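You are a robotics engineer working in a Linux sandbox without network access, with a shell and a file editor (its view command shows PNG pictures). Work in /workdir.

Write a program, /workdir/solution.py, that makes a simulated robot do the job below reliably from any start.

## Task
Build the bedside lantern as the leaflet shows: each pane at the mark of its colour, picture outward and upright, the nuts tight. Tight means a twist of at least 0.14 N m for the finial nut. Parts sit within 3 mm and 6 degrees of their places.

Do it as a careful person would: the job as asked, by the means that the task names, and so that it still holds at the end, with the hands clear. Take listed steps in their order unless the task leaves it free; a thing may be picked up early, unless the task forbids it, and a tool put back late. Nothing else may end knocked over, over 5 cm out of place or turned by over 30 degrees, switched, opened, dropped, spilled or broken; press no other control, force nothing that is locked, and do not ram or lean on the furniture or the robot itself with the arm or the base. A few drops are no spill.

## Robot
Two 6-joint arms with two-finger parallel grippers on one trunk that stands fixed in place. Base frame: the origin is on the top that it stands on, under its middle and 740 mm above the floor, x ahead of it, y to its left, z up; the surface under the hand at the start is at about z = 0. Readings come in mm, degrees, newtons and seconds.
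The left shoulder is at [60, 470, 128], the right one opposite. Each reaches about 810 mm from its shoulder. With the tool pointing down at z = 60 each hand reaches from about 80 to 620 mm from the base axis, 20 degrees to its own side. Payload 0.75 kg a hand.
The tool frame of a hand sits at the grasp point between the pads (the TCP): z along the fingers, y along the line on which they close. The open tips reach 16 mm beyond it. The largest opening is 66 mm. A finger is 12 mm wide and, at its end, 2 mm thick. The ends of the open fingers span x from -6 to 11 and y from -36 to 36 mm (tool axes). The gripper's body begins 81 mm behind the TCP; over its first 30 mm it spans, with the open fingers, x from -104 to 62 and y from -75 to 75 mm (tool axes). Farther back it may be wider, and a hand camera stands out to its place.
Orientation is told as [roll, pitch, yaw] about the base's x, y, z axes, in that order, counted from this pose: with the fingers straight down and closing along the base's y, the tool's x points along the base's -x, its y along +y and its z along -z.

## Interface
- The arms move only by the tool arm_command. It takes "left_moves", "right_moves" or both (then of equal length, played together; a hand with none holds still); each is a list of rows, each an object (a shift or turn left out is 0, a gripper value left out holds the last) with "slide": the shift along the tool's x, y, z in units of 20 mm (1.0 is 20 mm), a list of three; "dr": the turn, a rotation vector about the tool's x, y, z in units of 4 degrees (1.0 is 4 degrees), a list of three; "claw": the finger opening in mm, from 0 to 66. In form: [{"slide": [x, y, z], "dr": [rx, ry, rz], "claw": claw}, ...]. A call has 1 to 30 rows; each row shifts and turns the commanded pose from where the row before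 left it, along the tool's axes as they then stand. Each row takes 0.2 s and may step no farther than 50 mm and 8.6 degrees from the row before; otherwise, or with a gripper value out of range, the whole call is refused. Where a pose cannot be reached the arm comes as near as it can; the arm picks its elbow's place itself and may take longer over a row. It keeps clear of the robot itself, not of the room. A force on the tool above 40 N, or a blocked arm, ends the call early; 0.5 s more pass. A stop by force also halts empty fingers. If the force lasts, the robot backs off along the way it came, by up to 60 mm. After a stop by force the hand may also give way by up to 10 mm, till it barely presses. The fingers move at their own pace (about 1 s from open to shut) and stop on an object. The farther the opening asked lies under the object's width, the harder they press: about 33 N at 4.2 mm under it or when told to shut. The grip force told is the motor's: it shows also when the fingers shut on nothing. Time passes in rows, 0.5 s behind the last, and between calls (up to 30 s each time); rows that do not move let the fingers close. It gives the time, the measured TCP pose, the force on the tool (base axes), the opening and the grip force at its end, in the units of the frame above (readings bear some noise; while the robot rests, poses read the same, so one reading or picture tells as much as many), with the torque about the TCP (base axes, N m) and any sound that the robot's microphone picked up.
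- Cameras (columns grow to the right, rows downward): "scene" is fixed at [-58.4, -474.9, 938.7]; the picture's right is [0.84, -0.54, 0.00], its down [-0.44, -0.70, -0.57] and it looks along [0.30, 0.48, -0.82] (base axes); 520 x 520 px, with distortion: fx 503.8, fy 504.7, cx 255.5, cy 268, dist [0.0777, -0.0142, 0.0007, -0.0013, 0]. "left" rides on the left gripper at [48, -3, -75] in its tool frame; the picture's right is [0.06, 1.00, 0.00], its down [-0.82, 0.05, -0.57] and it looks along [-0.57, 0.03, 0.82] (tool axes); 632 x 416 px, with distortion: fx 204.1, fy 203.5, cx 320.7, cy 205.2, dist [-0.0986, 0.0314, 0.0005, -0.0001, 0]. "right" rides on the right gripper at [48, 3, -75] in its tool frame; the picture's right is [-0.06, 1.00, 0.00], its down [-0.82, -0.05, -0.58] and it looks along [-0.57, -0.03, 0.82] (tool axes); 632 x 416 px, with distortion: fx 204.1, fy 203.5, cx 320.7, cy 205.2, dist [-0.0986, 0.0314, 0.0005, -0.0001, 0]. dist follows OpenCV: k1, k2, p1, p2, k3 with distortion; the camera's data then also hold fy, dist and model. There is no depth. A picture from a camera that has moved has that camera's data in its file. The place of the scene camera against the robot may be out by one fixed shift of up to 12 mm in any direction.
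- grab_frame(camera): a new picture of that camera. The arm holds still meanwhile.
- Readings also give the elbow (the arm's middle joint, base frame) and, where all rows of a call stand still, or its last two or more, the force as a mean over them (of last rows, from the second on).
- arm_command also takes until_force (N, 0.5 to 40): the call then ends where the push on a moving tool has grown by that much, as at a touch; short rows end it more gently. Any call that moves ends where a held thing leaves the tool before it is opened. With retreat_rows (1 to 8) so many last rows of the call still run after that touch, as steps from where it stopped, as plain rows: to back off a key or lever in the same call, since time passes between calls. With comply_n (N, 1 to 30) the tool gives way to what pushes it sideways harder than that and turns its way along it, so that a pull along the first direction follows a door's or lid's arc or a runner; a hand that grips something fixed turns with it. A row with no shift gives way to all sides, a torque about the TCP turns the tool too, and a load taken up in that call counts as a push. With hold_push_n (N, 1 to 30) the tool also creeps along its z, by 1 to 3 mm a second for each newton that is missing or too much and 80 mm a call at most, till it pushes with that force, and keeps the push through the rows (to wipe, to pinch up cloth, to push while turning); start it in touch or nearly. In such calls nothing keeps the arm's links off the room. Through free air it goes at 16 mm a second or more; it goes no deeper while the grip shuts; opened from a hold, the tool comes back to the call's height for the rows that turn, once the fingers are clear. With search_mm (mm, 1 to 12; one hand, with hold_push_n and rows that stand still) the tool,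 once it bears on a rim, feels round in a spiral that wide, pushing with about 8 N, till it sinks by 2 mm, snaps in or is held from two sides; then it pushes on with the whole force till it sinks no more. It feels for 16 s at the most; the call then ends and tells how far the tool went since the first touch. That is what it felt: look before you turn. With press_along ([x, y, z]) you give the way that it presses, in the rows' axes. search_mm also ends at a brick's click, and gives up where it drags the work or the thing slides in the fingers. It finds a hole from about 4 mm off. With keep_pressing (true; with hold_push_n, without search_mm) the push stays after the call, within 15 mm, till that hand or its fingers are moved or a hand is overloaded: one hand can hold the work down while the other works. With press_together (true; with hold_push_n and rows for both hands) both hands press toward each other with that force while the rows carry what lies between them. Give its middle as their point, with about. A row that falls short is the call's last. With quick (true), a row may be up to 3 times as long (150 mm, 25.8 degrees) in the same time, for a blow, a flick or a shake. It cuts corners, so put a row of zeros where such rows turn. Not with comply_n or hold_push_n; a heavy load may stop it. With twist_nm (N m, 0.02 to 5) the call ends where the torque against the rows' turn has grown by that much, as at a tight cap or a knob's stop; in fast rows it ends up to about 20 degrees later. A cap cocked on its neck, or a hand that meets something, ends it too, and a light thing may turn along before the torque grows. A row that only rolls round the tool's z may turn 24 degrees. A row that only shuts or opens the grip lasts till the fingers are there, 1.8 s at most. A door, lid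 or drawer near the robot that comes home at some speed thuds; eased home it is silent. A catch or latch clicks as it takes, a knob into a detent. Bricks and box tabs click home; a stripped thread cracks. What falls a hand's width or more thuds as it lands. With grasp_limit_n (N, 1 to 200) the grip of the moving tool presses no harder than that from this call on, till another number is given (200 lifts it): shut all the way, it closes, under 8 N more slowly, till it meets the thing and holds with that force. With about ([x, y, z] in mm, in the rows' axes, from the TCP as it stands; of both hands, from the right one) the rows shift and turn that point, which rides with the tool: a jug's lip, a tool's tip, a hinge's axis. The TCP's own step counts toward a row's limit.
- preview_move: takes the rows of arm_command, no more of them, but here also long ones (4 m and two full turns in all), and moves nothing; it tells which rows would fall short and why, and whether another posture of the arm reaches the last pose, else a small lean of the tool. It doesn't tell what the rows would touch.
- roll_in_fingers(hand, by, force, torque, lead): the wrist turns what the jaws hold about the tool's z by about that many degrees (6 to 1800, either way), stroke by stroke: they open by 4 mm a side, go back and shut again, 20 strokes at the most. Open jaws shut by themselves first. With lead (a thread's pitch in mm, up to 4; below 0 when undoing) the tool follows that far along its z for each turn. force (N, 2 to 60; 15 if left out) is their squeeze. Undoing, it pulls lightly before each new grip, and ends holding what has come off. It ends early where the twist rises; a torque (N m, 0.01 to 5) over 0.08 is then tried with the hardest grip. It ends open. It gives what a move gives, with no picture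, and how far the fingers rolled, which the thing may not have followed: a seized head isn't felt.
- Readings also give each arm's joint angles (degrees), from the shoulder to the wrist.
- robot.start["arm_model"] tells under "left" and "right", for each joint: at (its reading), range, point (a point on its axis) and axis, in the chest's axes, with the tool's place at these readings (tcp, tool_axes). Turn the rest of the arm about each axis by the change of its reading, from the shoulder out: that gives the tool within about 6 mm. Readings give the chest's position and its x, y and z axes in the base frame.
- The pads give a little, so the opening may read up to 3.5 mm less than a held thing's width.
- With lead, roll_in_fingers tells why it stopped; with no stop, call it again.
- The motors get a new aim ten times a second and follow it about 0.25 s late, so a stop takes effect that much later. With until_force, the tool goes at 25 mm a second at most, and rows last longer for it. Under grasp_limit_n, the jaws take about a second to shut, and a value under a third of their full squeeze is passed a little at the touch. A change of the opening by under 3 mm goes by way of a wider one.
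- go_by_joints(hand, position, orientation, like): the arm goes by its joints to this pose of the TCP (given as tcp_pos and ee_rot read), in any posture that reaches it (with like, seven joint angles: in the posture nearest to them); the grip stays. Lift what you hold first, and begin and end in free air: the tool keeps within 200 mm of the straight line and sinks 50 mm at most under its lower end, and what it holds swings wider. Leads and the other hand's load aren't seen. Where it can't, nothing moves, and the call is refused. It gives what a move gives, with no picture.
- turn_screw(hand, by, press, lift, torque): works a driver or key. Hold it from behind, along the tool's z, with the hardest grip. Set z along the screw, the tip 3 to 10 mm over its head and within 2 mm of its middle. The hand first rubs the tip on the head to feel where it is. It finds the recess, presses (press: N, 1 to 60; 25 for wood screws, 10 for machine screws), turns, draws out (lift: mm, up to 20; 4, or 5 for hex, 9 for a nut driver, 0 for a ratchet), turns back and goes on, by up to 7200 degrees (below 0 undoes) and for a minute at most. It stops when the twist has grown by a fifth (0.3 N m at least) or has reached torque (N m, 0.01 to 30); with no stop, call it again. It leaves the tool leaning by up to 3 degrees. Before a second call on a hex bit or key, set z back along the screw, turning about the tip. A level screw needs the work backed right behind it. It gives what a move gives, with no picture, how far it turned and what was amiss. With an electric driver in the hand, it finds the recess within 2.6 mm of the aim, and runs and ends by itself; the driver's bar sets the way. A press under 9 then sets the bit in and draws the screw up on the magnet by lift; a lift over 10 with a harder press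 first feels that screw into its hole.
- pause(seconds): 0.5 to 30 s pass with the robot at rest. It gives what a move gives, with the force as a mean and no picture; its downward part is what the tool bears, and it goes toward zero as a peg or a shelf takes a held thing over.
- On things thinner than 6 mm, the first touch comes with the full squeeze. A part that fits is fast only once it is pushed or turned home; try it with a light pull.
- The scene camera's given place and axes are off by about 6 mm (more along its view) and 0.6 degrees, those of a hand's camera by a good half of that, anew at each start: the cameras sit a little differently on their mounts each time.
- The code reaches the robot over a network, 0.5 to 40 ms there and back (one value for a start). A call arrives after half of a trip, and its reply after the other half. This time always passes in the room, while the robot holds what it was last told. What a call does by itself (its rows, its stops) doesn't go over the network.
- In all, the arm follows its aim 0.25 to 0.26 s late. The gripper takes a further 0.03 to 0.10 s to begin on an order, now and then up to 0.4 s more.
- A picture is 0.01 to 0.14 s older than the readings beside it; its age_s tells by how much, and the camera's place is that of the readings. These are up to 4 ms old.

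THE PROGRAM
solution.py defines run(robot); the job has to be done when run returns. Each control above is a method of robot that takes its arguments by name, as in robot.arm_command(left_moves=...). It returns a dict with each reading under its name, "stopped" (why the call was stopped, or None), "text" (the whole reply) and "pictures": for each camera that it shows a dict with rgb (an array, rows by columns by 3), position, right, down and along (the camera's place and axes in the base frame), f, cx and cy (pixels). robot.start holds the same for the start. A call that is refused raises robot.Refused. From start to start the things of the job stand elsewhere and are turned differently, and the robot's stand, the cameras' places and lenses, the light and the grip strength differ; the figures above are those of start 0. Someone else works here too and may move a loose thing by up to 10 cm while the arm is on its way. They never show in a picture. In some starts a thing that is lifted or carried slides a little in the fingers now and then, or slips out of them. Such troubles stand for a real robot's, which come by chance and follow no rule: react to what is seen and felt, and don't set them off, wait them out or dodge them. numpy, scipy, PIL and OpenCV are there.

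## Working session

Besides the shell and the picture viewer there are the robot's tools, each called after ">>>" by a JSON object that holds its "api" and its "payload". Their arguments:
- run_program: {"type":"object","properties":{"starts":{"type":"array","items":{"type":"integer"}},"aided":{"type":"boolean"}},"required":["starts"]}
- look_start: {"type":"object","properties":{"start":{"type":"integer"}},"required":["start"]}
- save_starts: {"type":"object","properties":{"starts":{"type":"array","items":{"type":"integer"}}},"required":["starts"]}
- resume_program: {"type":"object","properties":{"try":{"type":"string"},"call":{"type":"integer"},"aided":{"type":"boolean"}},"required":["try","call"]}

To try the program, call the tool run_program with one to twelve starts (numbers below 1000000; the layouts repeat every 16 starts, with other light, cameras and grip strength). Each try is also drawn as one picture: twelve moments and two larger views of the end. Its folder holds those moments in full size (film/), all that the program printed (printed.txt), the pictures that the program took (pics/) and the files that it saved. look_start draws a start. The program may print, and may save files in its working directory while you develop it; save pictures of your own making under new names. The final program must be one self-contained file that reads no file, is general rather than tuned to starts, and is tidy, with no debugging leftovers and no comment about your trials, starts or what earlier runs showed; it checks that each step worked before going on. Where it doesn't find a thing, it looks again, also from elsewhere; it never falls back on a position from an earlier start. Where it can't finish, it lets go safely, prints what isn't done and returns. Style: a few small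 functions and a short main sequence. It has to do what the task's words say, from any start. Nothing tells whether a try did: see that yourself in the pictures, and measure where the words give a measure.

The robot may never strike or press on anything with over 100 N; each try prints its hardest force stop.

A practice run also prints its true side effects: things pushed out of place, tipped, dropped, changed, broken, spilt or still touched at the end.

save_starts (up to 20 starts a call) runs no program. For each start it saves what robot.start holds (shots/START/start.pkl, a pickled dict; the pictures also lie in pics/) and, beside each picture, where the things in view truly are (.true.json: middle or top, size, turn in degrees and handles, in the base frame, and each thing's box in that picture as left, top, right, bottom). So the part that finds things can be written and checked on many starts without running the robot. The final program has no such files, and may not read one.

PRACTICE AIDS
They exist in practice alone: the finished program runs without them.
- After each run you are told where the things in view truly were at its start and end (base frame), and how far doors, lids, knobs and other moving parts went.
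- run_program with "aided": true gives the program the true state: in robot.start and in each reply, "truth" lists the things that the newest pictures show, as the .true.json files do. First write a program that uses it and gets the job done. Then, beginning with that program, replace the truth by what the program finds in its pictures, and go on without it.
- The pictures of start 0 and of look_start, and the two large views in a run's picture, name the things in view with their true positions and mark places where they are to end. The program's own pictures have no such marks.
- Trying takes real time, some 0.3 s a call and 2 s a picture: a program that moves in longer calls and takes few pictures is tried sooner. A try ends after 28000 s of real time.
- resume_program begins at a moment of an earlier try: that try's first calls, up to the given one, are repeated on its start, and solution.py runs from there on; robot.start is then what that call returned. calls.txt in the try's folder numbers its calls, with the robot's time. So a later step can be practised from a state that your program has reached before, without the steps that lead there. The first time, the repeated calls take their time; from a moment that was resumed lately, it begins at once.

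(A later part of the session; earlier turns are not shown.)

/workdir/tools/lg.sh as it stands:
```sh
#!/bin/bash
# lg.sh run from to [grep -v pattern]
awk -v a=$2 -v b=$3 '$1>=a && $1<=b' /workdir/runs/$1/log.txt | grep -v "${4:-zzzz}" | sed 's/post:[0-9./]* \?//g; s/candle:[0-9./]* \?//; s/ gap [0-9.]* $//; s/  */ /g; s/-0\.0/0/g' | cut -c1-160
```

```bash
cd /workdir; tools/lg.sh 043_start97 1170 1335 "look\|along\|steer" | cut -c1-170 | tail -50; awk '$1>=1236 && $1<=1330' runs/043_start97/joints.txt | sed 's/-0\.00/0/g; s/0\.00/0/g' | cut -c1-200
```

```text
1171 track l 0.80 [-2.7 0.1 0 0.0 -0.1 -2.0] tilt 0.4
1177 NEW_STROKE l t 1172.9 gap 19.1 [207.7 140.0 175.9] ecc [0.8 -0.2 5.7] lean [0.5 0.4] rod [208.0 139.1] yaw -1.8 [-55.0 -55.0 149.6 0.0 0.0 105.0] true[206 
1184 track l 0.79 [-2.2 -0.6 0 0 0.0 -2.2] tilt 0.4
1187 NEW_STROKE l t 1187.3 gap 19.0 [203.3 141.3 176.8] ecc [0.4 -0.3 7.4] lean [0.2 -0.5] rod [203.8 140.8] yaw -4.0 [-55.0 -55.0 148.9 0.0 0.0 105.0] true[201
1194 track l 0.80 [-1.3 0.2 0.0 0.0 0 -0.9] tilt 0.4
1196 NEW_STROKE l t 1200.5 gap 18.9 [201.4 143.0 176.4] ecc [0.8 -0.1 7.9] lean [0.3 -0.1] rod [201.6 142.0] yaw -4.9 [-55.0 -55.0 148.1 0.0 0.0 105.0] true[199
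1223 track l 0.80 [-2.9 0.5 0.0 0 0.0 -1.8] tilt 0.4
1226 NEW_STROKE l t 1226.9 gap 18.3 [196.7 146.4 177.2] ecc [1.8 -0.4 9.4] lean [0.1 -0.5] rod [197.4 144.6] yaw -6.7 [-55.0 -55.0 147.3 0.0 0.0 105.0] true[195
1254 track l 0.79 [-3.0 0.1 0 0.0 0 -2.2] tilt 0.4
1259 NEW_STROKE l t 1255.8 gap 18.3 [191.9 148.5 175.8] ecc [0.9 -0.4 8.9] lean [0.4 -0.5] rod [192.6 147.4] yaw -8.8 [-55.0 -55.0 146.6 0.0 0.0 105.0] true[189
1292 track l 0.80 [-2.5 0.3 0.0 0.0 0 -2.1] tilt 0.4
1296 NEW_STROKE l t 1287.1 gap 18.8 [187.9 151.3 178.1] ecc [0.7 -0.4 11.8] lean [0.4 -0.3] rod [188.5 150.4] yaw -10.9 [-55.0 -55.0 146.0 0.0 0.0 105.0] true[1
1318 STOPPED left stopped in row 1 (left hand): the held thing left the tool; the commanded pose is now the measured one
1322 track l 0.05 [0.0 0 0.0 0 0 0.0] tilt 0.4
1323 track r 0.89 [-23.0 -16.5 -0.2 0 0.0 1.6] tilt 0.4
1330 MISHAP in new_stroke the nut is not between the fingers
1330 MISHAP in tighten the nut is not between the fingers
1334 RELEASE l t 1320.6 gap 36.0 [165.3 136.2 220.2] [-55.0 -55.0 146.0 0.0 0.0 105.0] true[162 132 167]y152.0t0 d[-2 -5 1]
1334 BACK_OFF l t 1320.6 gap 36.0 [165.3 136.2 220.2] [-55.0 -55.0 146.0 0.0 0.0 105.0] true[162 132 167]y152.0t0 d[-2 -5 1]
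1335 go_by_joints left None clock 1321.4
1236 l 1 1234.5 d [0 0 0 0 0 15.00] lead [0.68 0.18 -0.13 0.32 0.79 1.17] q [-64 8 91 -9 79 -41] p [195.1 144.3 176.5] F [1 -6 4] M [-0.14 -0.01 0.05] gap 18.5 21.1
1237 l 1 1235.2 d [0 0 0 0 0 15.00] lead [0.81 0.16 -0.09 0.33 0.61 1.19] q [-64 8 91 -9 79 -26] p [194.0 144.6 176.6] F [0 -5 3] M [-0.16 -0.12 0.08] gap 18.5 20.5
1238 l 1 1236.0 d [0 0 0 0 0 15.00] lead [0.89 0.14 -0.11 0.55 0.63 0.83] q [-64 8 91 -10 79 -11] p [192.8 144.3 176.4] F [0 -6 4] M [0.08 0 0.01] gap 18.5 20.7
1239 l 1 1236.8 d [0 0 0 0 0 15.00] lead [1.02 0.15 -0.09 0.58 0.56 1.17] q [-65 8 91 -10 79 4] p [192.0 144.3 176.6] F [-1 -6 5] M [-0.08 0.05 0.05] gap 18.5 20.7
1240 l 1 1237.5 d [0 0 0 0 0 15.00] lead [1.08 0.13 -0.08 0.66 0.52 0.75] q [-65 8 91 -10 79 19] p [191.4 144.3 176.5] F [-2 -6 4] M [-0.18 -0.08 0.08] gap 18.5 21.4
1241 l 1 1238.3 d [0 0 0 0 0 15.00] lead [1.21 0.12 -0.09 0.69 0.37 1.02] q [-65 8 91 -10 79 34] p [190.5 144.7 176.4] F [-1 -7 10] M [-0.05 -0.11 0.02] gap 18.5 21.0
1242 l 1 1239.0 d [0 0 0 0 0 15.00] lead [1.34 0.17 -0.14 0.70 0.29 1.28] q [-65 8 91 -10 79 49] p [189.7 145.0 176.4] F [-2 -4 10] M [-0.11 0 0.07] gap 18.5 20.1
1243 l 1 1239.9 d [0 0 0 0 0 15.00] lead [1.40 0.16 -0.21 0.73 0.16 1.05] q [-65 8 91 -10 79 64] p [189.1 145.6 175.9] F [-3 -1 5] M [-0.17 0.01 0.08] gap 18.5 20.9
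1244 l 1 1240.6 d [0 0 0 0 0 15.00] lead [1.36 0.14 -0.15 0.80 -0.08 0.89] q [-65 8 91 -10 79 79] p [189.1 146.2 176.1] F [-4 -2 10] M [-0.09 -0.08 0.05] gap 18.5 21.6
1245 l 1 1241.4 d [0 0 0 0 0 15.00] lead [1.46 0.12 -0.16 0.73 -0.30 1.01] q [-65 8 91 -10 80 94] p [188.7 146.8 175.9] F [-4 -0 11] M [0.04 -0.15 0.04] gap 18.5 20.9
1246 l 1 1242.1 d [0 0 0 0 0 15.00] lead [1.46 0.21 -0.28 0.75 -0.33 1.10] q [-65 8 91 -10 80 109] p [188.5 147.4 175.8] F [-4 1 9] M [-0.07 -0.02 0.08] gap 18.5 20.9
1247 l 1 1242.8 d [0 0 0 0 0 15.00] lead [1.45 0.20 -0.30 0.72 -0.41 1.10] q [-65 8 91 -10 80 124] p [188.7 147.7 175.7] F [-4 4 10] M [-0.08 -0.05 0.05] gap 18.5 21.2
1248 l 1 1243.7 d [0 0 0 0 0 15.00] lead [1.47 0.19 -0.31 0.51 -0.48 1.26] q [-65 8 91 -10 80 139] p [189.3 148.0 175.6] F [-3 2 11] M [0.06 0.03 0.04] gap 18.3 21.7
1249 l 1 1244.4 d [0 0 0 0 0 15.00] lead [1.45 0.18 -0.30 0.41 -0.52 1.16] q [-65 8 91 -9 80 154] p [189.9 148.1 175.5] F [-4 2 6] M [-0.10 0.01 0.04] gap 18.3 21.6
1250 l 1 1245.2 d [0 0 0 0 0 4.89] lead [1.28 0.19 -0.33 0.52 -0.54 0.93] q [-65 8 91 -10 80 159] p [190.3 148.4 175.5] F [-3 1 9] M [0.23 -0.05 -0.04] gap 18.3 21.3
1251 l 3 1246.3 d [-1.28 -1.02 -0.17 -0.52 0.54 -0.93] lead [0.01 -0.78 -0.53 0 0.02 0.31] q [-65 8 91 -10 80 159] p [190.3 148.5 175.7] F [3 -4 1] M [0.20 0.02 -0.03] gap 18.3 21.0
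1252 l 3 1247.7 d [0 0 0 0 0 0] lead [0 -0.72 -0.59 0.19 0.07 0.07] q [-65 8 92 -10 80 159] p [189.6 148.4 175.7] F [1 -3 0] M [-0.03 -0.06 0.03] gap 36.3 0.1
1253 l 15 1251.2 d [0 0 0 0 0 -319.07] lead [0.37 -0.69 -0.55 0.03 -0.21 -0.09] q [-65 8 92 -10 80 -160] p [187.7 147.9 176.1] F [1 -2 0] M [0.05 -0.06 -0.01] gap 36.3 0.0
1255 l 1 1252.1 d [0.80 -0.73 0.74 -0.30 -0.91 0.82] lead [0.62 -1.04 -0.34 -0.14 -0.04 0.69] q [-65 8 92 -10 79 -160] p [190.9 148.0 175.8] F [3 -7 2] M [0.20 0.01 -0.02] gap 36.3 0.0
1256 l 1 1252.8 d [0 0 0 0.62 -0.06 -0.13] lead [0.55 -1.04 -0.41 0.35 -0.11 0.53] q [-65 8 92 -10 79 -160] p [191.6 148.6 175.5] F [2 -7 1] M [0.09 0.10 0.02] gap 36.3 0.0
1257 l 1 1253.6 d [0 0 0 0.19 -0.15 -0.05] lead [0.47 -1.00 -0.44 0.26 -0.18 0.45] q [-65 8 92 -9 79 -160] p [193.0 149.1 175.5] F [2 -3 -0] M [-0.08 0.03 0.02] gap 36.3 0.0
1258 l 1 1254.3 d [0 0 0 -0.43 -0.11 0.09] lead [0.46 -1.00 -0.43 -0.14 -0.21 0.51] q [-64 8 92 -9 79 -160] p [193.0 148.8 175.6] F [3 -5 0] M [0.18 0.04 -0.03] gap 36.3 0.1
1259 l 3 1255.8 d [0 0 0 0 0 0] lead [0.56 -0.87 -0.54 0.03 -0.08 0.45] q [-65 8 92 -10 79 -160] p [191.9 148.5 175.8] F [3 -5 -1] M [0.17 0.11 -0.04] gap 18.3 21.4
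1260 l 1 1256.6 d [0 0.82 0.41 0 0 0] lead [0.55 0.13 -0.39 0.04 0.28 0.30] q [-65 7 93 -10 78 -160] p [191.9 148.5 175.6] F [2 -3 9] M [0.19 -0.07 -0.02] gap 18.3 21.3
1261 l 1 1257.3 d [0 0 0 0 0 15.00] lead [0.41 0.03 -0.22 0.13 0.16 0.99] q [-64 7 92 -10 79 -145] p [192.4 148.1 175.9] F [1 -1 6] M [0.10 0.13 -0.04] gap 18.3 20.7
1262 l 1 1258.1 d [0 0 0 0 0 15.00] lead [0.33 0.06 -0.34 0.19 0.37 1.01] q [-64 7 92 -10 78 -130] p [192.6 147.9 175.5] F [1 -3 6] M [0.08 0.15 -0.01] gap 18.3 20.7
1263 l 1 1258.8 d [0 0 0 0 0 15.00] lead [0.32 0.07 -0.37 0.15 0.44 0.95] q [-64 7 92 -10 78 -115] p [192.6 147.7 175.4] F [1 -2 2] M [0.06 0 0.03] gap 18.3 20.3
1264 l 1 1259.6 d [0 0 0 0 0 15.00] lead [0.42 0.02 -0.30 0.11 0.36 1.36] q [-64 8 92 -10 78 -101] p [192.0 147.4 175.4] F [2 -4 4] M [-0.02 0.05 0.01] gap 18.3 20.9
1265 l 1 1260.3 d [0 0 0 0 0 15.00] lead [0.43 0.02 -0.31 0.11 0.36 0.79] q [-64 7 92 -10 78 -85] p [191.6 147.4 175.4] F [1 -3 2] M [0 -0.04 0.06] gap 18.3 20.7
1266 l 1 1261.0 d [0 0 0 0 0 15.00] lead [0.49 0.06 -0.36 0.17 0.43 0.89] q [-65 7 92 -10 78 -70] p [190.9 147.3 175.4] F [0 -4 2] M [0.11 0.01 0] gap 18.3 20.8
1267 l 1 1261.8 d [0 0 0 0 0 15.00] lead [0.56 0.02 -0.32 0.25 0.44 0.60] q [-65 8 92 -10 78 -55] p [190.1 146.9 175.3] F [1 -4 1] M [0.02 0 0.01] gap 18.3 21.2
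1268 l 1 1262.5 d [0 0 0 0 0 15.00] lead [0.55 -0.01 -0.31 0.42 0.41 1.03] q [-65 8 92 -10 78 -40] p [189.5 146.9 175.2] F [1 -4 4] M [0.01 0.03 0.01] gap 18.3 21.2
1269 l 1 1263.3 d [0 0 0 0 0 15.00] lead [0.64 -0.10 -0.20 0.43 0.29 0.78] q [-65 8 92 -10 78 -25] p [188.8 146.8 175.2] F [-2 -2 0] M [-0.19 -0.18 0.07] gap 18.3 21.1
1270 l 1 1264.0 d [0 0 0 0 0 15.00] lead [0.76 -0.05 -0.26 0.43 0.35 0.78] q [-65 8 92 -10 78 -10] p [188.1 146.8 175.2] F [-0 -5 4] M [0.10 0.01 0] gap 18.3 21.1
1271 l 1 1264.8 d [0 0 0 0 0 15.00] lead [0.76 -0.10 -0.19 0.59 0.05 0.67] q [-65 8 92 -10 79 5] p [187.3 147.5 175.2] F [-2 -2 1] M [-0.12 -0.17 0.03] gap 18.3 21.3
1272 l 1 1265.5 d [0 0 0 0 0 15.00] lead [0.84 -0.11 -0.23 0.67 0.10 0.55] q [-65 8 92 -10 79 20] p [186.7 147.5 175.0] F [-1 -3 6] M [-0.04 -0.05 -0.01] gap 18.3 20.8
1273 l 1 1266.2 d [0 0 0 0 0 15.00] lead [0.89 -0.09 -0.22 0.78 -0.02 0.91] q [-65 8 92 -10 79 35] p [186.0 147.8 175.1] F [1 -5 9] M [0.13 0.03 0.01] gap 18.3 20.3
1274 l 1 1267.0 d [0 0 0 0 0 15.00] lead [1.04 -0.08 -0.27 0.73 -0.03 0.89] q [-65 8 92 -10 79 50] p [185.4 148.0 174.9] F [-2 -1 1] M [-0.11 0.01 0.07] gap 18.3 20.7
1275 l 1 1267.7 d [0 0 0 0 0 15.00] lead [1.12 -0.10 -0.26 0.69 -0.18 0.63] q [-65 8 92 -10 79 65] p [185.2 148.4 174.8] F [-3 -1 8] M [-0.01 -0.04 0.05] gap 18.3 20.4
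1276 l 1 1268.5 d [0 0 0 0 0 15.00] lead [1.08 -0.08 -0.28 0.77 -0.32 0.88] q [-65 8 92 -10 79 80] p [185.2 149.0 174.9] F [-4 1 6] M [-0.06 -0.01 0.04] gap 18.3 20.5
1277 l 1 1269.3 d [0 0 0 0 0 15.00] lead [1.10 -0.06 -0.30 0.74 -0.45 1.14] q [-65 8 92 -10 79 95] p [185.1 149.5 174.9] F [-3 -0 8] M [0.17 0.09 0.09] gap 18.3 21.5
1278 l 1 1270.1 d [0 0 0 0 0 15.00] lead [1.14 0.05 -0.45 0.65 -0.40 1.38] q [-65 7 93 -10 79 109] p [185.2 150.0 174.7] F [-5 4 3] M [-0.19 0.06 0.19] gap 18.3 21.5
1279 l 1 1270.8 d [0 0 0 0 0 5.00] lead [1.09 0.07 -0.49 0.73 -0.38 1.46] q [-65 7 93 -10 79 114] p [185.3 150.1 174.6] F [-4 0 9] M [0.17 0.06 0.15] gap 18.3 21.3
1280 l 1 1271.5 d [0 0 0 0 0 5.00] lead [1.11 0.07 -0.49 0.66 -0.39 1.63] q [-65 7 93 -10 79 119] p [185.5 150.1 174.6] F [-4 2 8] M [0.15 0.02 0.16] gap 18.3 20.8
1281 l 1 1272.3 d [0 0 0 0 0 5.00] lead [1.03 0.03 -0.46 0.66 -0.45 1.27] q [-65 7 93 -10 79 124] p [185.9 150.3 174.5] F [-3 3 8] M [0.13 0.12 0.13] gap 18.5 20.7
1282 l 1 1273.0 d [0 0 0 0 0 5.00] lead [1.00 0.09 -0.58 0.58 -0.24 1.54] q [-65 7 93 -10 79 129] p [186.5 150.2 174.3] F [-2 -1 6] M [0.15 0.13 0.13] gap 18.7 20.8
1283 l 1 1273.8 d [0 0 0 0 0 5.00] lead [0.89 0.05 -0.53 0.53 -0.18 1.63] q [-65 7 93 -10 79 134] p [187.5 150.1 174.3] F [-2 -0 4] M [0.17 0.08 0.09] gap 19.0 20.9
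1284 l 1 1274.5 d [0 0 0 0 0 5.00] lead [0.78 0.04 -0.52 0.50 -0.07 1.49] q [-65 7 93 -10 79 139] p [188.4 149.9 174.3] F [-2 -1 2] M [0.17 -0.05 0.12] gap 19.1 21.5
1285 l 1 1275.2 d [0 0 0 0 0 5.00] lead [0.76 0.03 -0.50 0.43 0.04 1.24] q [-65 7 93 -10 79 144] p [189.0 149.5 174.4] F [-1 -1 3] M [0.16 0.06 0.14] gap 19.2 21.1
1286 l 1 1276.0 d [0 0 0 0 0 5.00] lead [0.76 0.03 -0.50 0.43 0.07 1.18] q [-65 7 93 -10 79 150] p [189.1 149.4 174.4] F [-1 -3 4] M [0.16 0.08 0.06] gap 19.1 21.4
1287 l 1 1276.8 d [0 0 0 0 0 5.00] lead [0.86 0.04 -0.53 0.28 0.15 1.24] q [-65 7 93 -10 79 154] p [189.0 149.1 174.3] F [-1 1 1] M [0 0.07 0.06] gap 18.8 21.2
1288 l 1 1277.6 d [0 0 0 0 0 4.27] lead [0.80 0.03 -0.52 0.37 0.19 1.28] q [-65 7 93 -10 79 159] p [189.2 148.9 174.3] F [-2 1 -1] M [-0.11 -0.10 0.15] gap 18.6 21.0
1289 l 2 1278.5 d [-0.80 -0.86 0.02 -0.37 -0.19 -1.28] lead [0.08 -0.83 -0.46 -0.10 -0.05 0.11] q [-65 7 93 -10 79 159] p [189.1 148.9 174.5] F [3 -4 -0] M [0.03 0.12 -0.06] gap 18.6 21.6
1290 l 3 1279.8 d [0 0 0 0 0 0] lead [0.18 -0.85 -0.39 0.13 -0.13 0.09] q [-65 8 93 -10 79 159] p [187.9 148.3 174.7] F [0 -2 -1] M [0.02 -0.05 -0.02] gap 35.6 0.1
1291 l 15 1283.4 d [0 0 0 0 0 -318.72] lead [0.31 -0.77 -0.43 -0.02 -0.06 -0.14] q [-65 7 93 -10 79 -160] p [187.6 147.5 174.9] F [3 -5 -1] M [-0.02 0.02 -0.01] gap 35.6 0.1
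1293 l 1 1284.3 d [0.33 -0.68 -0.14 0.20 0.80 0.28] lead [0.48 -0.90 -0.61 0.19 0.32 0.25] q [-65 7 93 -10 79 -160] p [187.7 149.7 177.9] F [2 -5 -1] M [-0.20 -0.01 0.02] gap 35.6 0.0
1294 l 1 1285.0 d [0 0 -0.02 0.37 0.38 -0.11] lead [0.46 -0.82 -0.66 0.16 0.13 0.10] q [-65 7 93 -9 80 -160] p [188.1 152.3 178.1] F [1 -3 -2] M [-0.14 0 0.03] gap 35.6 0.0
1295 l 1 1285.8 d [0 0 0.01 -0.12 -0.55 -0.15] lead [0.51 -0.82 -0.63 -0.02 -0.28 0.19] q [-65 7 93 -9 79 -160] p [188.3 151.8 178.2] F [1 -3 -2] M [0.13 0.05 -0.03] gap 35.6 0.1
1296 l 3 1287.1 d [0 0 0 0 0 0] lead [0.52 -0.75 -0.73 0.14 -0.06 0.34] q [-65 7 93 -10 79 -160] p [187.9 151.3 178.1] F [1 -3 -0] M [0.13 0.11 -0.04] gap 18.8 20.9
1297 l 1 1287.9 d [0 0.73 0.36 0 0 0] lead [0.52 -0.06 -0.35 0.14 -0.06 0.24] q [-65 7 93 -10 79 -160] p [187.9 151.2 178.0] F [1 -3 5] M [0.22 -0.09 0] gap 18.8 20.9
1298 l 1 1288.6 d [0 0.32 0.16 0 0 0] lead [0.52 0.26 -0.19 0.14 -0.06 0.24] q [-65 7 93 -10 79 -160] p [187.9 151.2 178.0] F [1 -2 8] M [0.13 -0.03 -0.11] gap 18.8 20.7
1299 l 1 1289.3 d [0 0 0 0 0 15.00] lead [0.42 0.28 -0.29 0.13 -0.01 1.96] q [-65 7 93 -10 79 -147] p [188.2 151.5 177.7] F [-0 -2 7] M [0.08 0.06 0.17] gap 18.3 21.1
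1300 l 1 1290.1 d [0 0 0 0 0 5.00] lead [0.34 0.21 -0.19 0.17 -0.10 1.87] q [-65 7 93 -10 79 -142] p [188.6 151.4 177.7] F [0 -3 6] M [0.10 0 0.15] gap 18.6 20.8
1301 l 1 1290.8 d [0 0 0 0 0 5.00] lead [0.26 0.21 -0.22 0.20 -0.10 1.58] q [-65 7 93 -10 79 -137] p [188.8 151.5 177.6] F [1 -0 4] M [0.04 -0.08 0.15] gap 18.9 21.1
1302 l 1 1291.6 d [0 0 0 0 0 5.00] lead [0.24 0.22 -0.25 0.17 -0.06 1.59] q [-65 7 93 -10 79 -132] p [188.9 151.5 177.5] F [-0 -0 5] M [0.13 -0.03 0.13] gap 19.1 20.8
1303 l 1 1292.3 d [0 0 0 0 0 5.00] lead [0.20 0.21 -0.24 0.08 -0.07 1.20] q [-65 7 93 -10 79 -126] p [189.4 151.7 177.5] F [0 -1 5] M [0.07 -0.07 0.11] gap 19.1 21.0
1304 l 1 1293.0 d [0 0 0 0 0 5.00] lead [0.08 0.23 -0.34 0.11 0.03 1.40] q [-65 7 93 -10 79 -121] p [189.8 152.0 177.1] F [1 0 5] M [0.14 0.02 0.15] gap 19.1 20.9
1305 l 1 1293.8 d [0 0 0 0 0 5.00] lead [0.04 0.22 -0.35 0.05 0.09 1.03] q [-65 7 93 -9 79 -116] p [190.2 151.9 177.0] F [1 -1 6] M [0.12 0.08 0.06] gap 19.0 20.5
1306 l 1 1294.5 d [0 0 0 0 0 5.00] lead [0 0.22 -0.29 -0.09 0.01 1.18] q [-65 7 93 -9 79 -111] p [190.7 152.2 177.3] F [3 0 2] M [0.12 0.07 0.05] gap 18.8 20.5
1307 l 1 1295.3 d [0 0 0 0 0 5.00] lead [-0.10 0.23 -0.36 -0.17 0.11 1.05] q [-64 7 93 -9 79 -106] p [191.5 152.5 177.1] F [2 -2 2] M [0.11 0.06 0.08] gap 18.5 20.8
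1308 l 1 1296.0 d [0 0 0 0 0 5.00] lead [-0.19 0.22 -0.30 -0.15 0.05 1.53] q [-64 7 93 -9 79 -102] p [191.8 152.6 177.3] F [1 0 2] M [0.01 -0.05 0.13] gap 18.3 21.0
1309 l 1 1296.8 d [0 0 0 0 0 5.00] lead [-0.23 0.25 -0.35 -0.19 0.21 1.85] q [-64 7 93 -9 79 -97] p [192.2 152.5 177.2] F [2 -2 2] M [0.17 0.08 0.16] gap 18.5 20.8
1310 l 1 1297.5 d [0 0 0 0 0 5.00] lead [-0.35 0.18 -0.34 -0.13 0.23 1.67] q [-64 7 93 -9 79 -92] p [192.7 152.5 176.9] F [2 0 3] M [0.12 -0.03 0.16] gap 18.6 20.6
1311 l 1 1298.2 d [0 0 0 0 0 5.00] lead [-0.35 0.12 -0.28 -0.12 0.16 1.93] q [-64 7 93 -9 79 -87] p [192.6 152.4 176.8] F [3 -0 2] M [0.15 -0.03 0.20] gap 18.8 20.6
1312 l 1 1299.0 d [0 0 0 0 0 5.00] lead [-0.36 0.13 -0.29 -0.12 0.22 1.58] q [-64 7 93 -9 79 -82] p [192.6 152.3 176.8] F [3 -3 3] M [0.11 0.04 0.15] gap 19.0 21.2
1313 l 1 1299.7 d [0 0 0 0 0 5.00] lead [-0.36 0.05 -0.21 -0.04 0.14 1.04] q [-64 7 93 -9 79 -76] p [192.3 152.1 176.8] F [1 2 1] M [-0.16 -0.09 0.10] gap 18.8 21.4
1314 l 1 1300.5 d [0 0 0 0 0 5.00] lead [-0.32 0.03 -0.15 0.04 0.22 0.91] q [-64 7 93 -9 79 -71] p [191.9 151.4 176.9] F [2 -2 3] M [0.09 -0.06 0.03] gap 18.5 20.5
1315 l 1 1301.3 d [0 0 0 0 0 5.00] lead [-0.18 0.04 -0.17 0.08 0.30 0.88] q [-64 7 93 -10 79 -66] p [191.0 150.9 176.9] F [3 -4 2] M [0.01 -0.07 0.12] gap 18.1 20.5
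1316 l 1 1302.1 d [0 0 0 0 0 5.00] lead [-0.11 0.07 -0.24 0.22 0.34 0.46] q [-64 7 93 -10 79 -60] p [190.0 150.7 176.7] F [3 -4 3] M [0.05 -0.08 -0.01] gap 17.5 20.6
1317 l 1 1302.8 d [0 0 0 0 0 5.00] lead [0.10 0.03 -0.17 0.15 0.34 1.48] q [-65 7 93 -10 79 -56] p [189.2 150.1 176.9] F [2 -4 4] M [0.05 0.07 0.10] gap 17.1 21.3
1318 l 1 1304.0 d [-0.12 -0.05 0.19 -0.03 -0.09 4.16] lead [0 0 0 0 0 0] q [-65 7 93 -9 79 -51] p [189.0 151.2 176.8] F [1 -2 1] M [0.13 0.06 -0.02] gap 0.0 16.3 stopped in row 1 (left hand): the held
1319 l 2 1305.0 d [0 -0.82 -0.49 0 0 0] lead [-0.02 -0.72 -0.51 -0.02 0.07 0.09] q [-65 7 93 -9 79 -51] p [189.2 151.2 177.3] F [1 -2 -3] M [-0.01 0.05 -0.02] gap 0.0 16.7
1320 l 3 1306.5 d [0 0 0 0 0 0] lead [-0.02 -0.69 -0.38 -0.04 0.06 0.10] q [-65 7 93 -9 79 -51] p [189.5 150.7 178.1] F [1 -2 -2] M [0.13 0.08 -0.04] gap 36.0 0.2
1321 l 5 1308.0 d [0 0 0 0 0 -109.18] lead [-0.23 -0.64 -0.32 -0.09 -0.14 -0.57] q [-64 7 93 -9 79 -159] p [192.3 152.1 178.8] F [1 1 -2] M [0.04 0.01 -0.05] gap 35.9 0.0
1324 l 4 1309.8 d [-4.11 1.40 -1.21 -0.43 0.41 -4.03] lead [-0.98 0.50 -0.70 -0.73 0.20 -0.24] q [-68 7 92 -9 79 -164] p [175.2 141.5 181.4] F [-0 8 1] M [0.11 0.01 -0.09] gap 35.5 0.1
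1325 l 2 1310.7 d [-1.30 0.80 -0.14 -0.52 0.41 -1.20] lead [-0.63 0.34 -0.44 -0.28 0.41 -0.17] q [-69 8 91 -10 79 -165] p [163.4 135.4 177.7] F [-1 6 -2] M [0.02 -0.06 0.01] gap 35.8 0.2
1326 l 2 1311.6 d [-0.10 -0.33 1.25 0.65 0.08 -0.18] lead [-0.44 -0.18 0.63 -0.17 0.02 0.13] q [-70 8 91 -10 80 -166] p [162.8 137.6 175.5] F [2 -1 1] M [-0.20 0.05 0] gap 35.8 0.1
1327 l 1 1312.4 d [0 0 0 0.30 -0.26 -0.05] lead [-0.45 -0.20 0.53 0.08 -0.34 -0.11] q [-70 8 92 -10 80 -165] p [162.8 138.5 174.9] F [2 -3 2] M [0.13 0.11 0.01] gap 35.8 0.0
1328 l 1 1313.1 d [0 -0.01 0 0.24 -0.50 -0.23] lead [-0.44 -0.22 0.32 0.06 -0.45 -0.34] q [-70 8 92 -9 80 -165] p [163.7 138.3 173.7] F [2 -0 7] M [0.13 0.18 -0.05] gap 35.9 0.0
1329 l 1 1313.9 d [0 0 0 -0.03 -0.22 -0.23] lead [-0.41 -0.21 0.32 -0.07 -0.65 -0.52] q [-70 8 92 -9 80 -165] p [163.9 138.3 173.8] F [0 1 5] M [0.14 0.15 -0.11] gap 35.9 0.0
1330 l 3 1315.6 d [0 0 0 0 0 0] lead [-0.06 -0.05 0.26 -0.15 -0.13 -0.03] q [-70 8 92 -9 79 -166] p [162.6 136.4 174.4] F [1 -2 2] M [0.11 0.10 -0.04] gap 0.0 16.1
```

```bash
cd /workdir; export OMP_NUM_THREADS=1; python3 /tmp/var.py 043; awk '$1>=1412 && $1<=1430' runs/043_start97/joints.txt | sed 's/-0\.00/0/g; s/0\.00/0/g' | cut -c1-170; cat tools/strokes.py
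```

```text
103 1642 ('23', '0') r grip 23 strokes 6 drift 5 mm -2 deg Fz 6 zmin 175.8 OK 6 3 7 4 20 21 25 gap 18.5 18.2 18.2 18.2
103 1834 ('23', '0') r grip 23 strokes 6 drift 8 mm 2 deg Fz 7 zmin 173.9 OK 4 8 12 15 20 20 26 gap 18.2 18.2 18.2 18.2
103 2097 ('23', '0') l grip 23 strokes 3 drift 0 mm 0 deg Fz 8 zmin 174.6 FAIL 3 4 4 1 gap 17.8 18.2 18.2 17.8
103 2168 ('23', '0') l grip 23 strokes 3 drift 0 mm 0 deg Fz 8 zmin 174.8 OK 0 1 14 12 18 24 25 gap 18.2 18.2 18.2 18.5
103 2273 ('23', '0') r grip 23 strokes 6 drift 1 mm -0 deg Fz 9 zmin 175.1 OK 1 4 7 9 20 19 26 gap 18.2 18.2 18.5 18.8
106 1147 ('24', '0') l grip 24 strokes 6 drift 4 mm 1 deg Fz 7 zmin 173.8 OK 6 16 23 18 18 23 23 gap 18.1 18.4 18.6 18.9
106 1373 ('24', '0') r grip 24 strokes 6 drift 7 mm -4 deg Fz 8 zmin 174.1 OK 1 4 7 9 15 25 25 gap 17.8 17.8 17.8 17.8
106 1618 ('24', '0') r grip 24 strokes 6 drift 2 mm 1 deg Fz 8 zmin 176.4 OK 11 12 17 18 22 15 22 gap 18.1 18.4 18.6 18.9
106 1884 ('24', '0') l grip 24 strokes 6 drift 1 mm -0 deg Fz 8 zmin 175.0 OK 4 8 15 24 18 22 15 gap 18.1 18.4 18.6 18.9
107 1042 ('24', '0') r grip 24 strokes 7 drift 10 mm -3 deg Fz 8 zmin 173.3 OK 14 7 3 4 21 24 29 gap 18.0 17.7 17.7 17.7
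107 1337 ('24', '0') l grip 24 strokes 7 drift 8 mm 3 deg Fz 8 zmin 172.7 OK 8 4 8 6 20 22 22 gap 18.4 18.4 18.7 19.0
107 1693 ('24', '0') l grip 24 strokes 6 drift 1 mm -0 deg Fz 7 zmin 172.5 OK 3 7 16 13 20 22 24 gap 18.4 18.4 18.4 18.4
107 2384 ('24', '0') r grip 24 strokes 7 drift 2 mm 0 deg Fz 7 zmin 174.7 FAIL 20 22 13 9 6 7 1 gap 18.0 17.3 17.0 0.0
107 2638 ('24', '0') l grip 24 strokes 1 drift 0 mm 0 deg Fz 8 zmin 171.3 OK 21 3 16 14 14 31 23 gap 18.4 17.7 17.7 17.0
108 1054 ('29', '0') r grip 29 strokes 6 drift 3 mm -1 deg Fz 11 zmin 174.4 OK 3 8 10 19 19 26 26 gap 18.1 18.1 18.2 18.2
108 1317 ('29', '0') l grip 29 strokes 6 drift 5 mm 2 deg Fz 12 zmin 174.2 OK 2 6 6 12 18 22 26 gap 18.1 18.1 18.1 18.1
108 1562 ('29', '0') l grip 29 strokes 6 drift 5 mm -2 deg Fz 9 zmin 174.1 OK 10 12 13 16 20 23 26 gap 18.1 18.1 18.1 18.1
108 1748 ('29', '0') r grip 29 strokes 6 drift 0 mm -0 deg Fz 10 zmin 175.0 OK 4 9 15 14 21 24 30 gap 18.1 18.1 18.1 18.1
110 1025 ('33', '0') l grip 33 strokes 6 drift 4 mm 1 deg Fz 12 zmin 173.9 OK 2 5 9 11 17 24 27 gap 18.1 18.1 18.1 18.1
110 1310 ('33', '0') r grip 33 strokes 6 drift 5 mm -2 deg Fz 13 zmin 173.5 OK 4 4 7 8 17 23 28 gap 17.8 17.8 17.8 17.8
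110 1544 ('34', '0') r grip 33 strokes 7 drift 3 mm 1 deg Fz 11 zmin 173.6 OK 5 8 9 15 19 25 29 gap 18.1 18.1 18.1 18.1
110 1831 ('33', '0') l grip 33 strokes 6 drift 0 mm 0 deg Fz 14 zmin 174.2 OK 0 -1 13 16 20 21 29 gap 18.1 18.1 18.1 18.1
111 1009 ('26', '0') l grip 26 strokes 6 drift 12 mm 4 deg Fz 8 zmin 174.2 OK 2 9 10 22 22 19 29 gap 18.1 18.1 18.1 18.2
111 1198 ('26', '0') r grip 26 strokes 7 drift 1 mm -0 deg Fz 8 zmin 173.5 OK 6 11 20 24 25 27 23 gap 18.2 18.5 18.6 18.8
111 1531 ('26', '0') l grip 26 strokes 6 drift 5 mm -2 deg Fz 9 zmin 174.6 OK 5 6 7 11 18 20 28 gap 18.2 18.2 18.2 18.2
111 1729 ('26', '0') r grip 26 strokes 6 drift 1 mm 0 deg Fz 7 zmin 175.1 OK 3 5 9 19 18 26 28 gap 18.2 18.2 18.1 18.2
96 808 ('22', '0') r grip 22 strokes 6 drift 6 mm -3 deg Fz 4 zmin 174.4 OK 4 8 9 17 21 23 22 gap 18.2 18.4 18.4 18.4
96 1047 ('21', '0') l grip 22 strokes 6 drift 5 mm 2 deg Fz 7 zmin 172.9 OK 0 8 13 16 20 22 29 gap 17.7 17.7 17.7 17.7
96 1260 ('22', '0') r grip 22 strokes 6 drift 4 mm 1 deg Fz 5 zmin 175.3 OK 4 4 13 15 20 25 24 gap 18.2 18.4 18.4 18.4
96 1519 ('22', '0') l grip 22 strokes 6 drift 2 mm -2 deg Fz 9 zmin 174.9 OK 2 2 4 5 20 23 25 gap 18.4 18.2 18.4 18.4
97 862 ('21', '0') l grip 21 strokes 7 drift 25 mm 2 deg Fz 6 zmin 173.0 OK 8 7 5 8 20 23 16 gap 18.5 18.3 18.6 18.9
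97 1153 ('21', '0') l grip 21 strokes 7 drift 28 mm -11 deg Fz 4 zmin 174.3 FAIL 20 15 10 3 12 -1 10 gap 18.5 18.1 17.5 17.1
97 1539 ('21', '0') l grip 21 strokes 7 drift 7 mm 4 deg Fz 6 zmin 172.1 OK 2 9 6 22 19 21 19 gap 17.9 18.3 18.7 18.9
97 1940 ('20', '0') l grip 21 strokes 7 drift 24 mm -22 deg Fz 6 zmin 164.2 OK 5 19 13 22 23 19 13 gap 17.9 18.8 18.8 19.0
('23', '0') 19 mean [0.87 0.27] med [0.36 0.2 ] p90 [1.9 0.6]
('24', '0') 43 mean [1.04 0.41] med [0.41 0.2 ] p90 [2.9 1.1]
('29', '0') 20 mean [0.75 0.36] med [0.55 0.3 ] p90 [1.8 0.8]
('33', '0') 15 mean [0.68 0.24] med [0.5 0.1] p90 [1.2 0.4]
('34', '0') 6 mean [0.6  0.27] med [0.33 0.2 ] p90 [1.2 0.5]
('26', '0') 21 mean [1.12 0.36] med [0.58 0.1 ] p90 [3.5 1.5]
('22', '0') 15 mean [0.93 0.44] med [0.45 0.2 ] p90 [2.6 1.1]
('21', '0') 23 mean [2.88 0.87] med [2.51 0.6 ] p90 [5.2 2.1]
('20', '0') 6 mean [4.19 3.67] med [3.41 3.2 ] p90 [7.  6.6]
1412 r 16 1451.9 d [23.58 -58.89 45.34 -0.06 55.45 0.54] lead [1.56 -0.16 -0.70 0.17 0.57 1.45] q [58 -29 104 0 106 0] p [138.5 -347.8 277.1] F [0 3 2] M [0.12 -0.15 -0.0
1413 l 13 1455.1 d [-1.69 6.00 -1.27 1.56 4.08 78.01] lead [-0.05 -0.02 -0.87 0.02 0.08 0.31] q [-74 9 81 -8 88 83] p [147.0 120.3 224.9] F [-2 4 -2] M [0.01 -0.03 0.05] 
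1415 l 3 1456.3 d [0.08 0.21 4.15 -0.47 -3.53 0.34] lead [0.23 0.08 -0.34 -0.29 0.02 0.51] q [-74 9 85 -8 85 83] p [146.0 121.2 205.6] F [1 -1 3] M [0.20 -0.02 -0.02] gap
1416 l 2 1457.3 d [0.31 0.34 1.20 -0.13 -1.60 0.09] lead [0.21 -0.15 -0.20 -0.07 -0.20 0.01] q [-73 10 86 -9 83 84] p [147.2 120.2 196.6] F [1 -0 3] M [0.14 -0.02 -0.03] 
1418 l 3 1458.6 d [-0.43 0.39 2.86 0.77 -3.42 -0.79] lead [0 0.08 -0.38 0 0.05 -0.05] q [-74 10 89 -8 80 83] p [148.5 120.3 179.9] F [1 -1 2] M [0.09 0.12 -0.04] gap 36.0
1419 l 1 1459.3 d [0 -0.01 -0.01 -0.56 0.20 0.26] lead [0.03 -0.08 -0.46 -0.31 0.12 0.27] q [-74 10 89 -8 80 83] p [147.3 120.7 178.5] F [0 -3 2] M [0.12 -0.03 -0.06] gap
1420 l 2 1460.2 d [-0.01 0.25 1.11 0.01 -1.46 -0.04] lead [0.05 0.08 -0.27 -0.32 -0.01 0.32] q [-74 10 90 -8 79 83] p [147.4 120.0 173.2] F [0 -1 3] M [0.15 -0.01 -0.05] 
1421 l 1 1461.0 d [0 0.07 0.29 0 -0.36 -0.01] lead [0.06 -0.03 -0.25 -0.29 -0.04 0.26] q [-74 10 90 -8 78 83] p [147.2 119.9 170.8] F [0 -0 3] M [0.16 0.01 -0.01] gap 36.
1422 l 3 1462.5 d [0 0 0 0 0 0] lead [-0.03 -0.09 -0.27 0.03 -0.05 -0.11] q [-74 10 90 -9 78 84] p [146.7 119.9 170.3] F [-0 -1 5] M [0.25 -0.06 -0.04] gap 18.8 20.7
1423 l 2 1463.5 d [0.03 -0.78 -0.22 -0.03 0.05 0.11] lead [0.06 -0.88 -0.46 -0.10 -0.03 0.08] q [-74 10 90 -8 78 84] p [146.7 119.8 170.4] F [0 0 -3] M [-0.13 0.13 0.04] 
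1424 l 1 1464.2 d [0 0.96 0.48 0 0 0] lead [0.09 0.08 -0.02 -0.10 0.01 0.11] q [-74 10 90 -8 78 84] p [146.5 119.8 170.2] F [0 -2 8] M [0.23 -0.07 -0.05] gap 18.8 20.8
1425 l 1 1465.0 d [0 0 0 0 0 15.00] lead [0.17 0.09 -0.12 0.06 -0.04 1.89] q [-74 10 90 -9 78 97] p [145.4 120.1 169.7] F [-2 0 11] M [0 -0.19 0.22] gap 18.0 21.1
1426 l 1 1465.7 d [0 0 0 0 0 5.00] lead [0.18 0.14 -0.20 0.05 0.02 2.24] q [-74 10 90 -9 78 101] p [145.3 120.2 169.6] F [-1 -0 12] M [0.18 -0.13 0.29] gap 17.9 20.8
1427 l 1 1466.6 d [0 0 0 0 0 5.00] lead [0.10 0.10 -0.14 0.18 -0.11 2.38] q [-74 10 90 -9 78 106] p [145.3 120.4 169.7] F [-1 -0 9] M [0.02 -0.13 0.32] gap 17.9 20.8
1428 l 2 1467.5 d [-0.10 -0.97 -0.35 -0.18 0.11 -2.38] lead [0.04 -0.83 -0.51 -0.10 -0.02 -0.14] q [-74 10 90 -9 78 106] p [145.3 120.5 169.8] F [1 0 -1] M [-0.15 0.10 0]
1429 l 3 1468.8 d [0 0 0 0 0 0] lead [0.06 -0.82 -0.51 -0.07 0.07 -0.13] q [-74 10 90 -9 78 106] p [145.2 120.2 169.9] F [1 -4 1] M [0.16 0 -0.03] gap 35.9 0.0
1430 l 3 1470.0 d [0.03 -0.85 -2.02 0 2.03 0.03] lead [0.04 -1.43 -1.01 -0.08 0.15 0.23] q [-74 10 89 -9 80 106] p [145.3 120.5 179.2] F [-0 -1 -5] M [-0.16 0.01 0.02] ga
import sys,re,numpy as np
def rows(d):
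    for l in open(d+'/joints.txt'):
        a=l.split(); v=[np.array(x.split(),float) for x in re.findall(r'\[([-\d. ]*)\]',l)[:6]]
        g=l.split('gap')[1].split()
        yield dict(n=int(a[0]),arm=a[1],rows=int(a[2]),t=float(a[3]),d=v[0],lead=v[1],q=v[2],p=v[3],F=v[4],M=v[5],gap=float(g[0]),grip=float(g[1]))
if __name__=='__main__':
  R=list(rows(sys.argv[1])); lo,hi=(int(sys.argv[2]),int(sys.argv[3])) if len(sys.argv)>2 else (0,1e9)
  i=0
  while i<len(R):
    r=R[i]; roll=lambda r:abs(r['d'][:5]).max()<.011 and r['d'][5]>1
    if roll(r) and lo<=r['n']<=hi:
        j=i
        while j<len(R) and roll(R[j]): j+=1
        S=R[i:j]; Mz=[s['M'][2] for s in S]; nx=R[min(j+1,len(R)-1)]
        print(r['n'],r['arm'],len(S),'p0',r['p'].round(),'dp',(S[-1]['p']-r['p']).round(1),'Fz %.0f..%.0f'%(r['F'][2],S[-1]['F'][2]),'gap %.1f..%.1f'%(min(s['gap'] for s in S),max(s['gap'] for s in S)),'Mz med %.2f max %.2f'%(np.median(Mz),max(Mz)),'last',*Mz[-4:],'back',(nx['p']-S[-1]['p']).round())
        i=j
    else: i+=1
```

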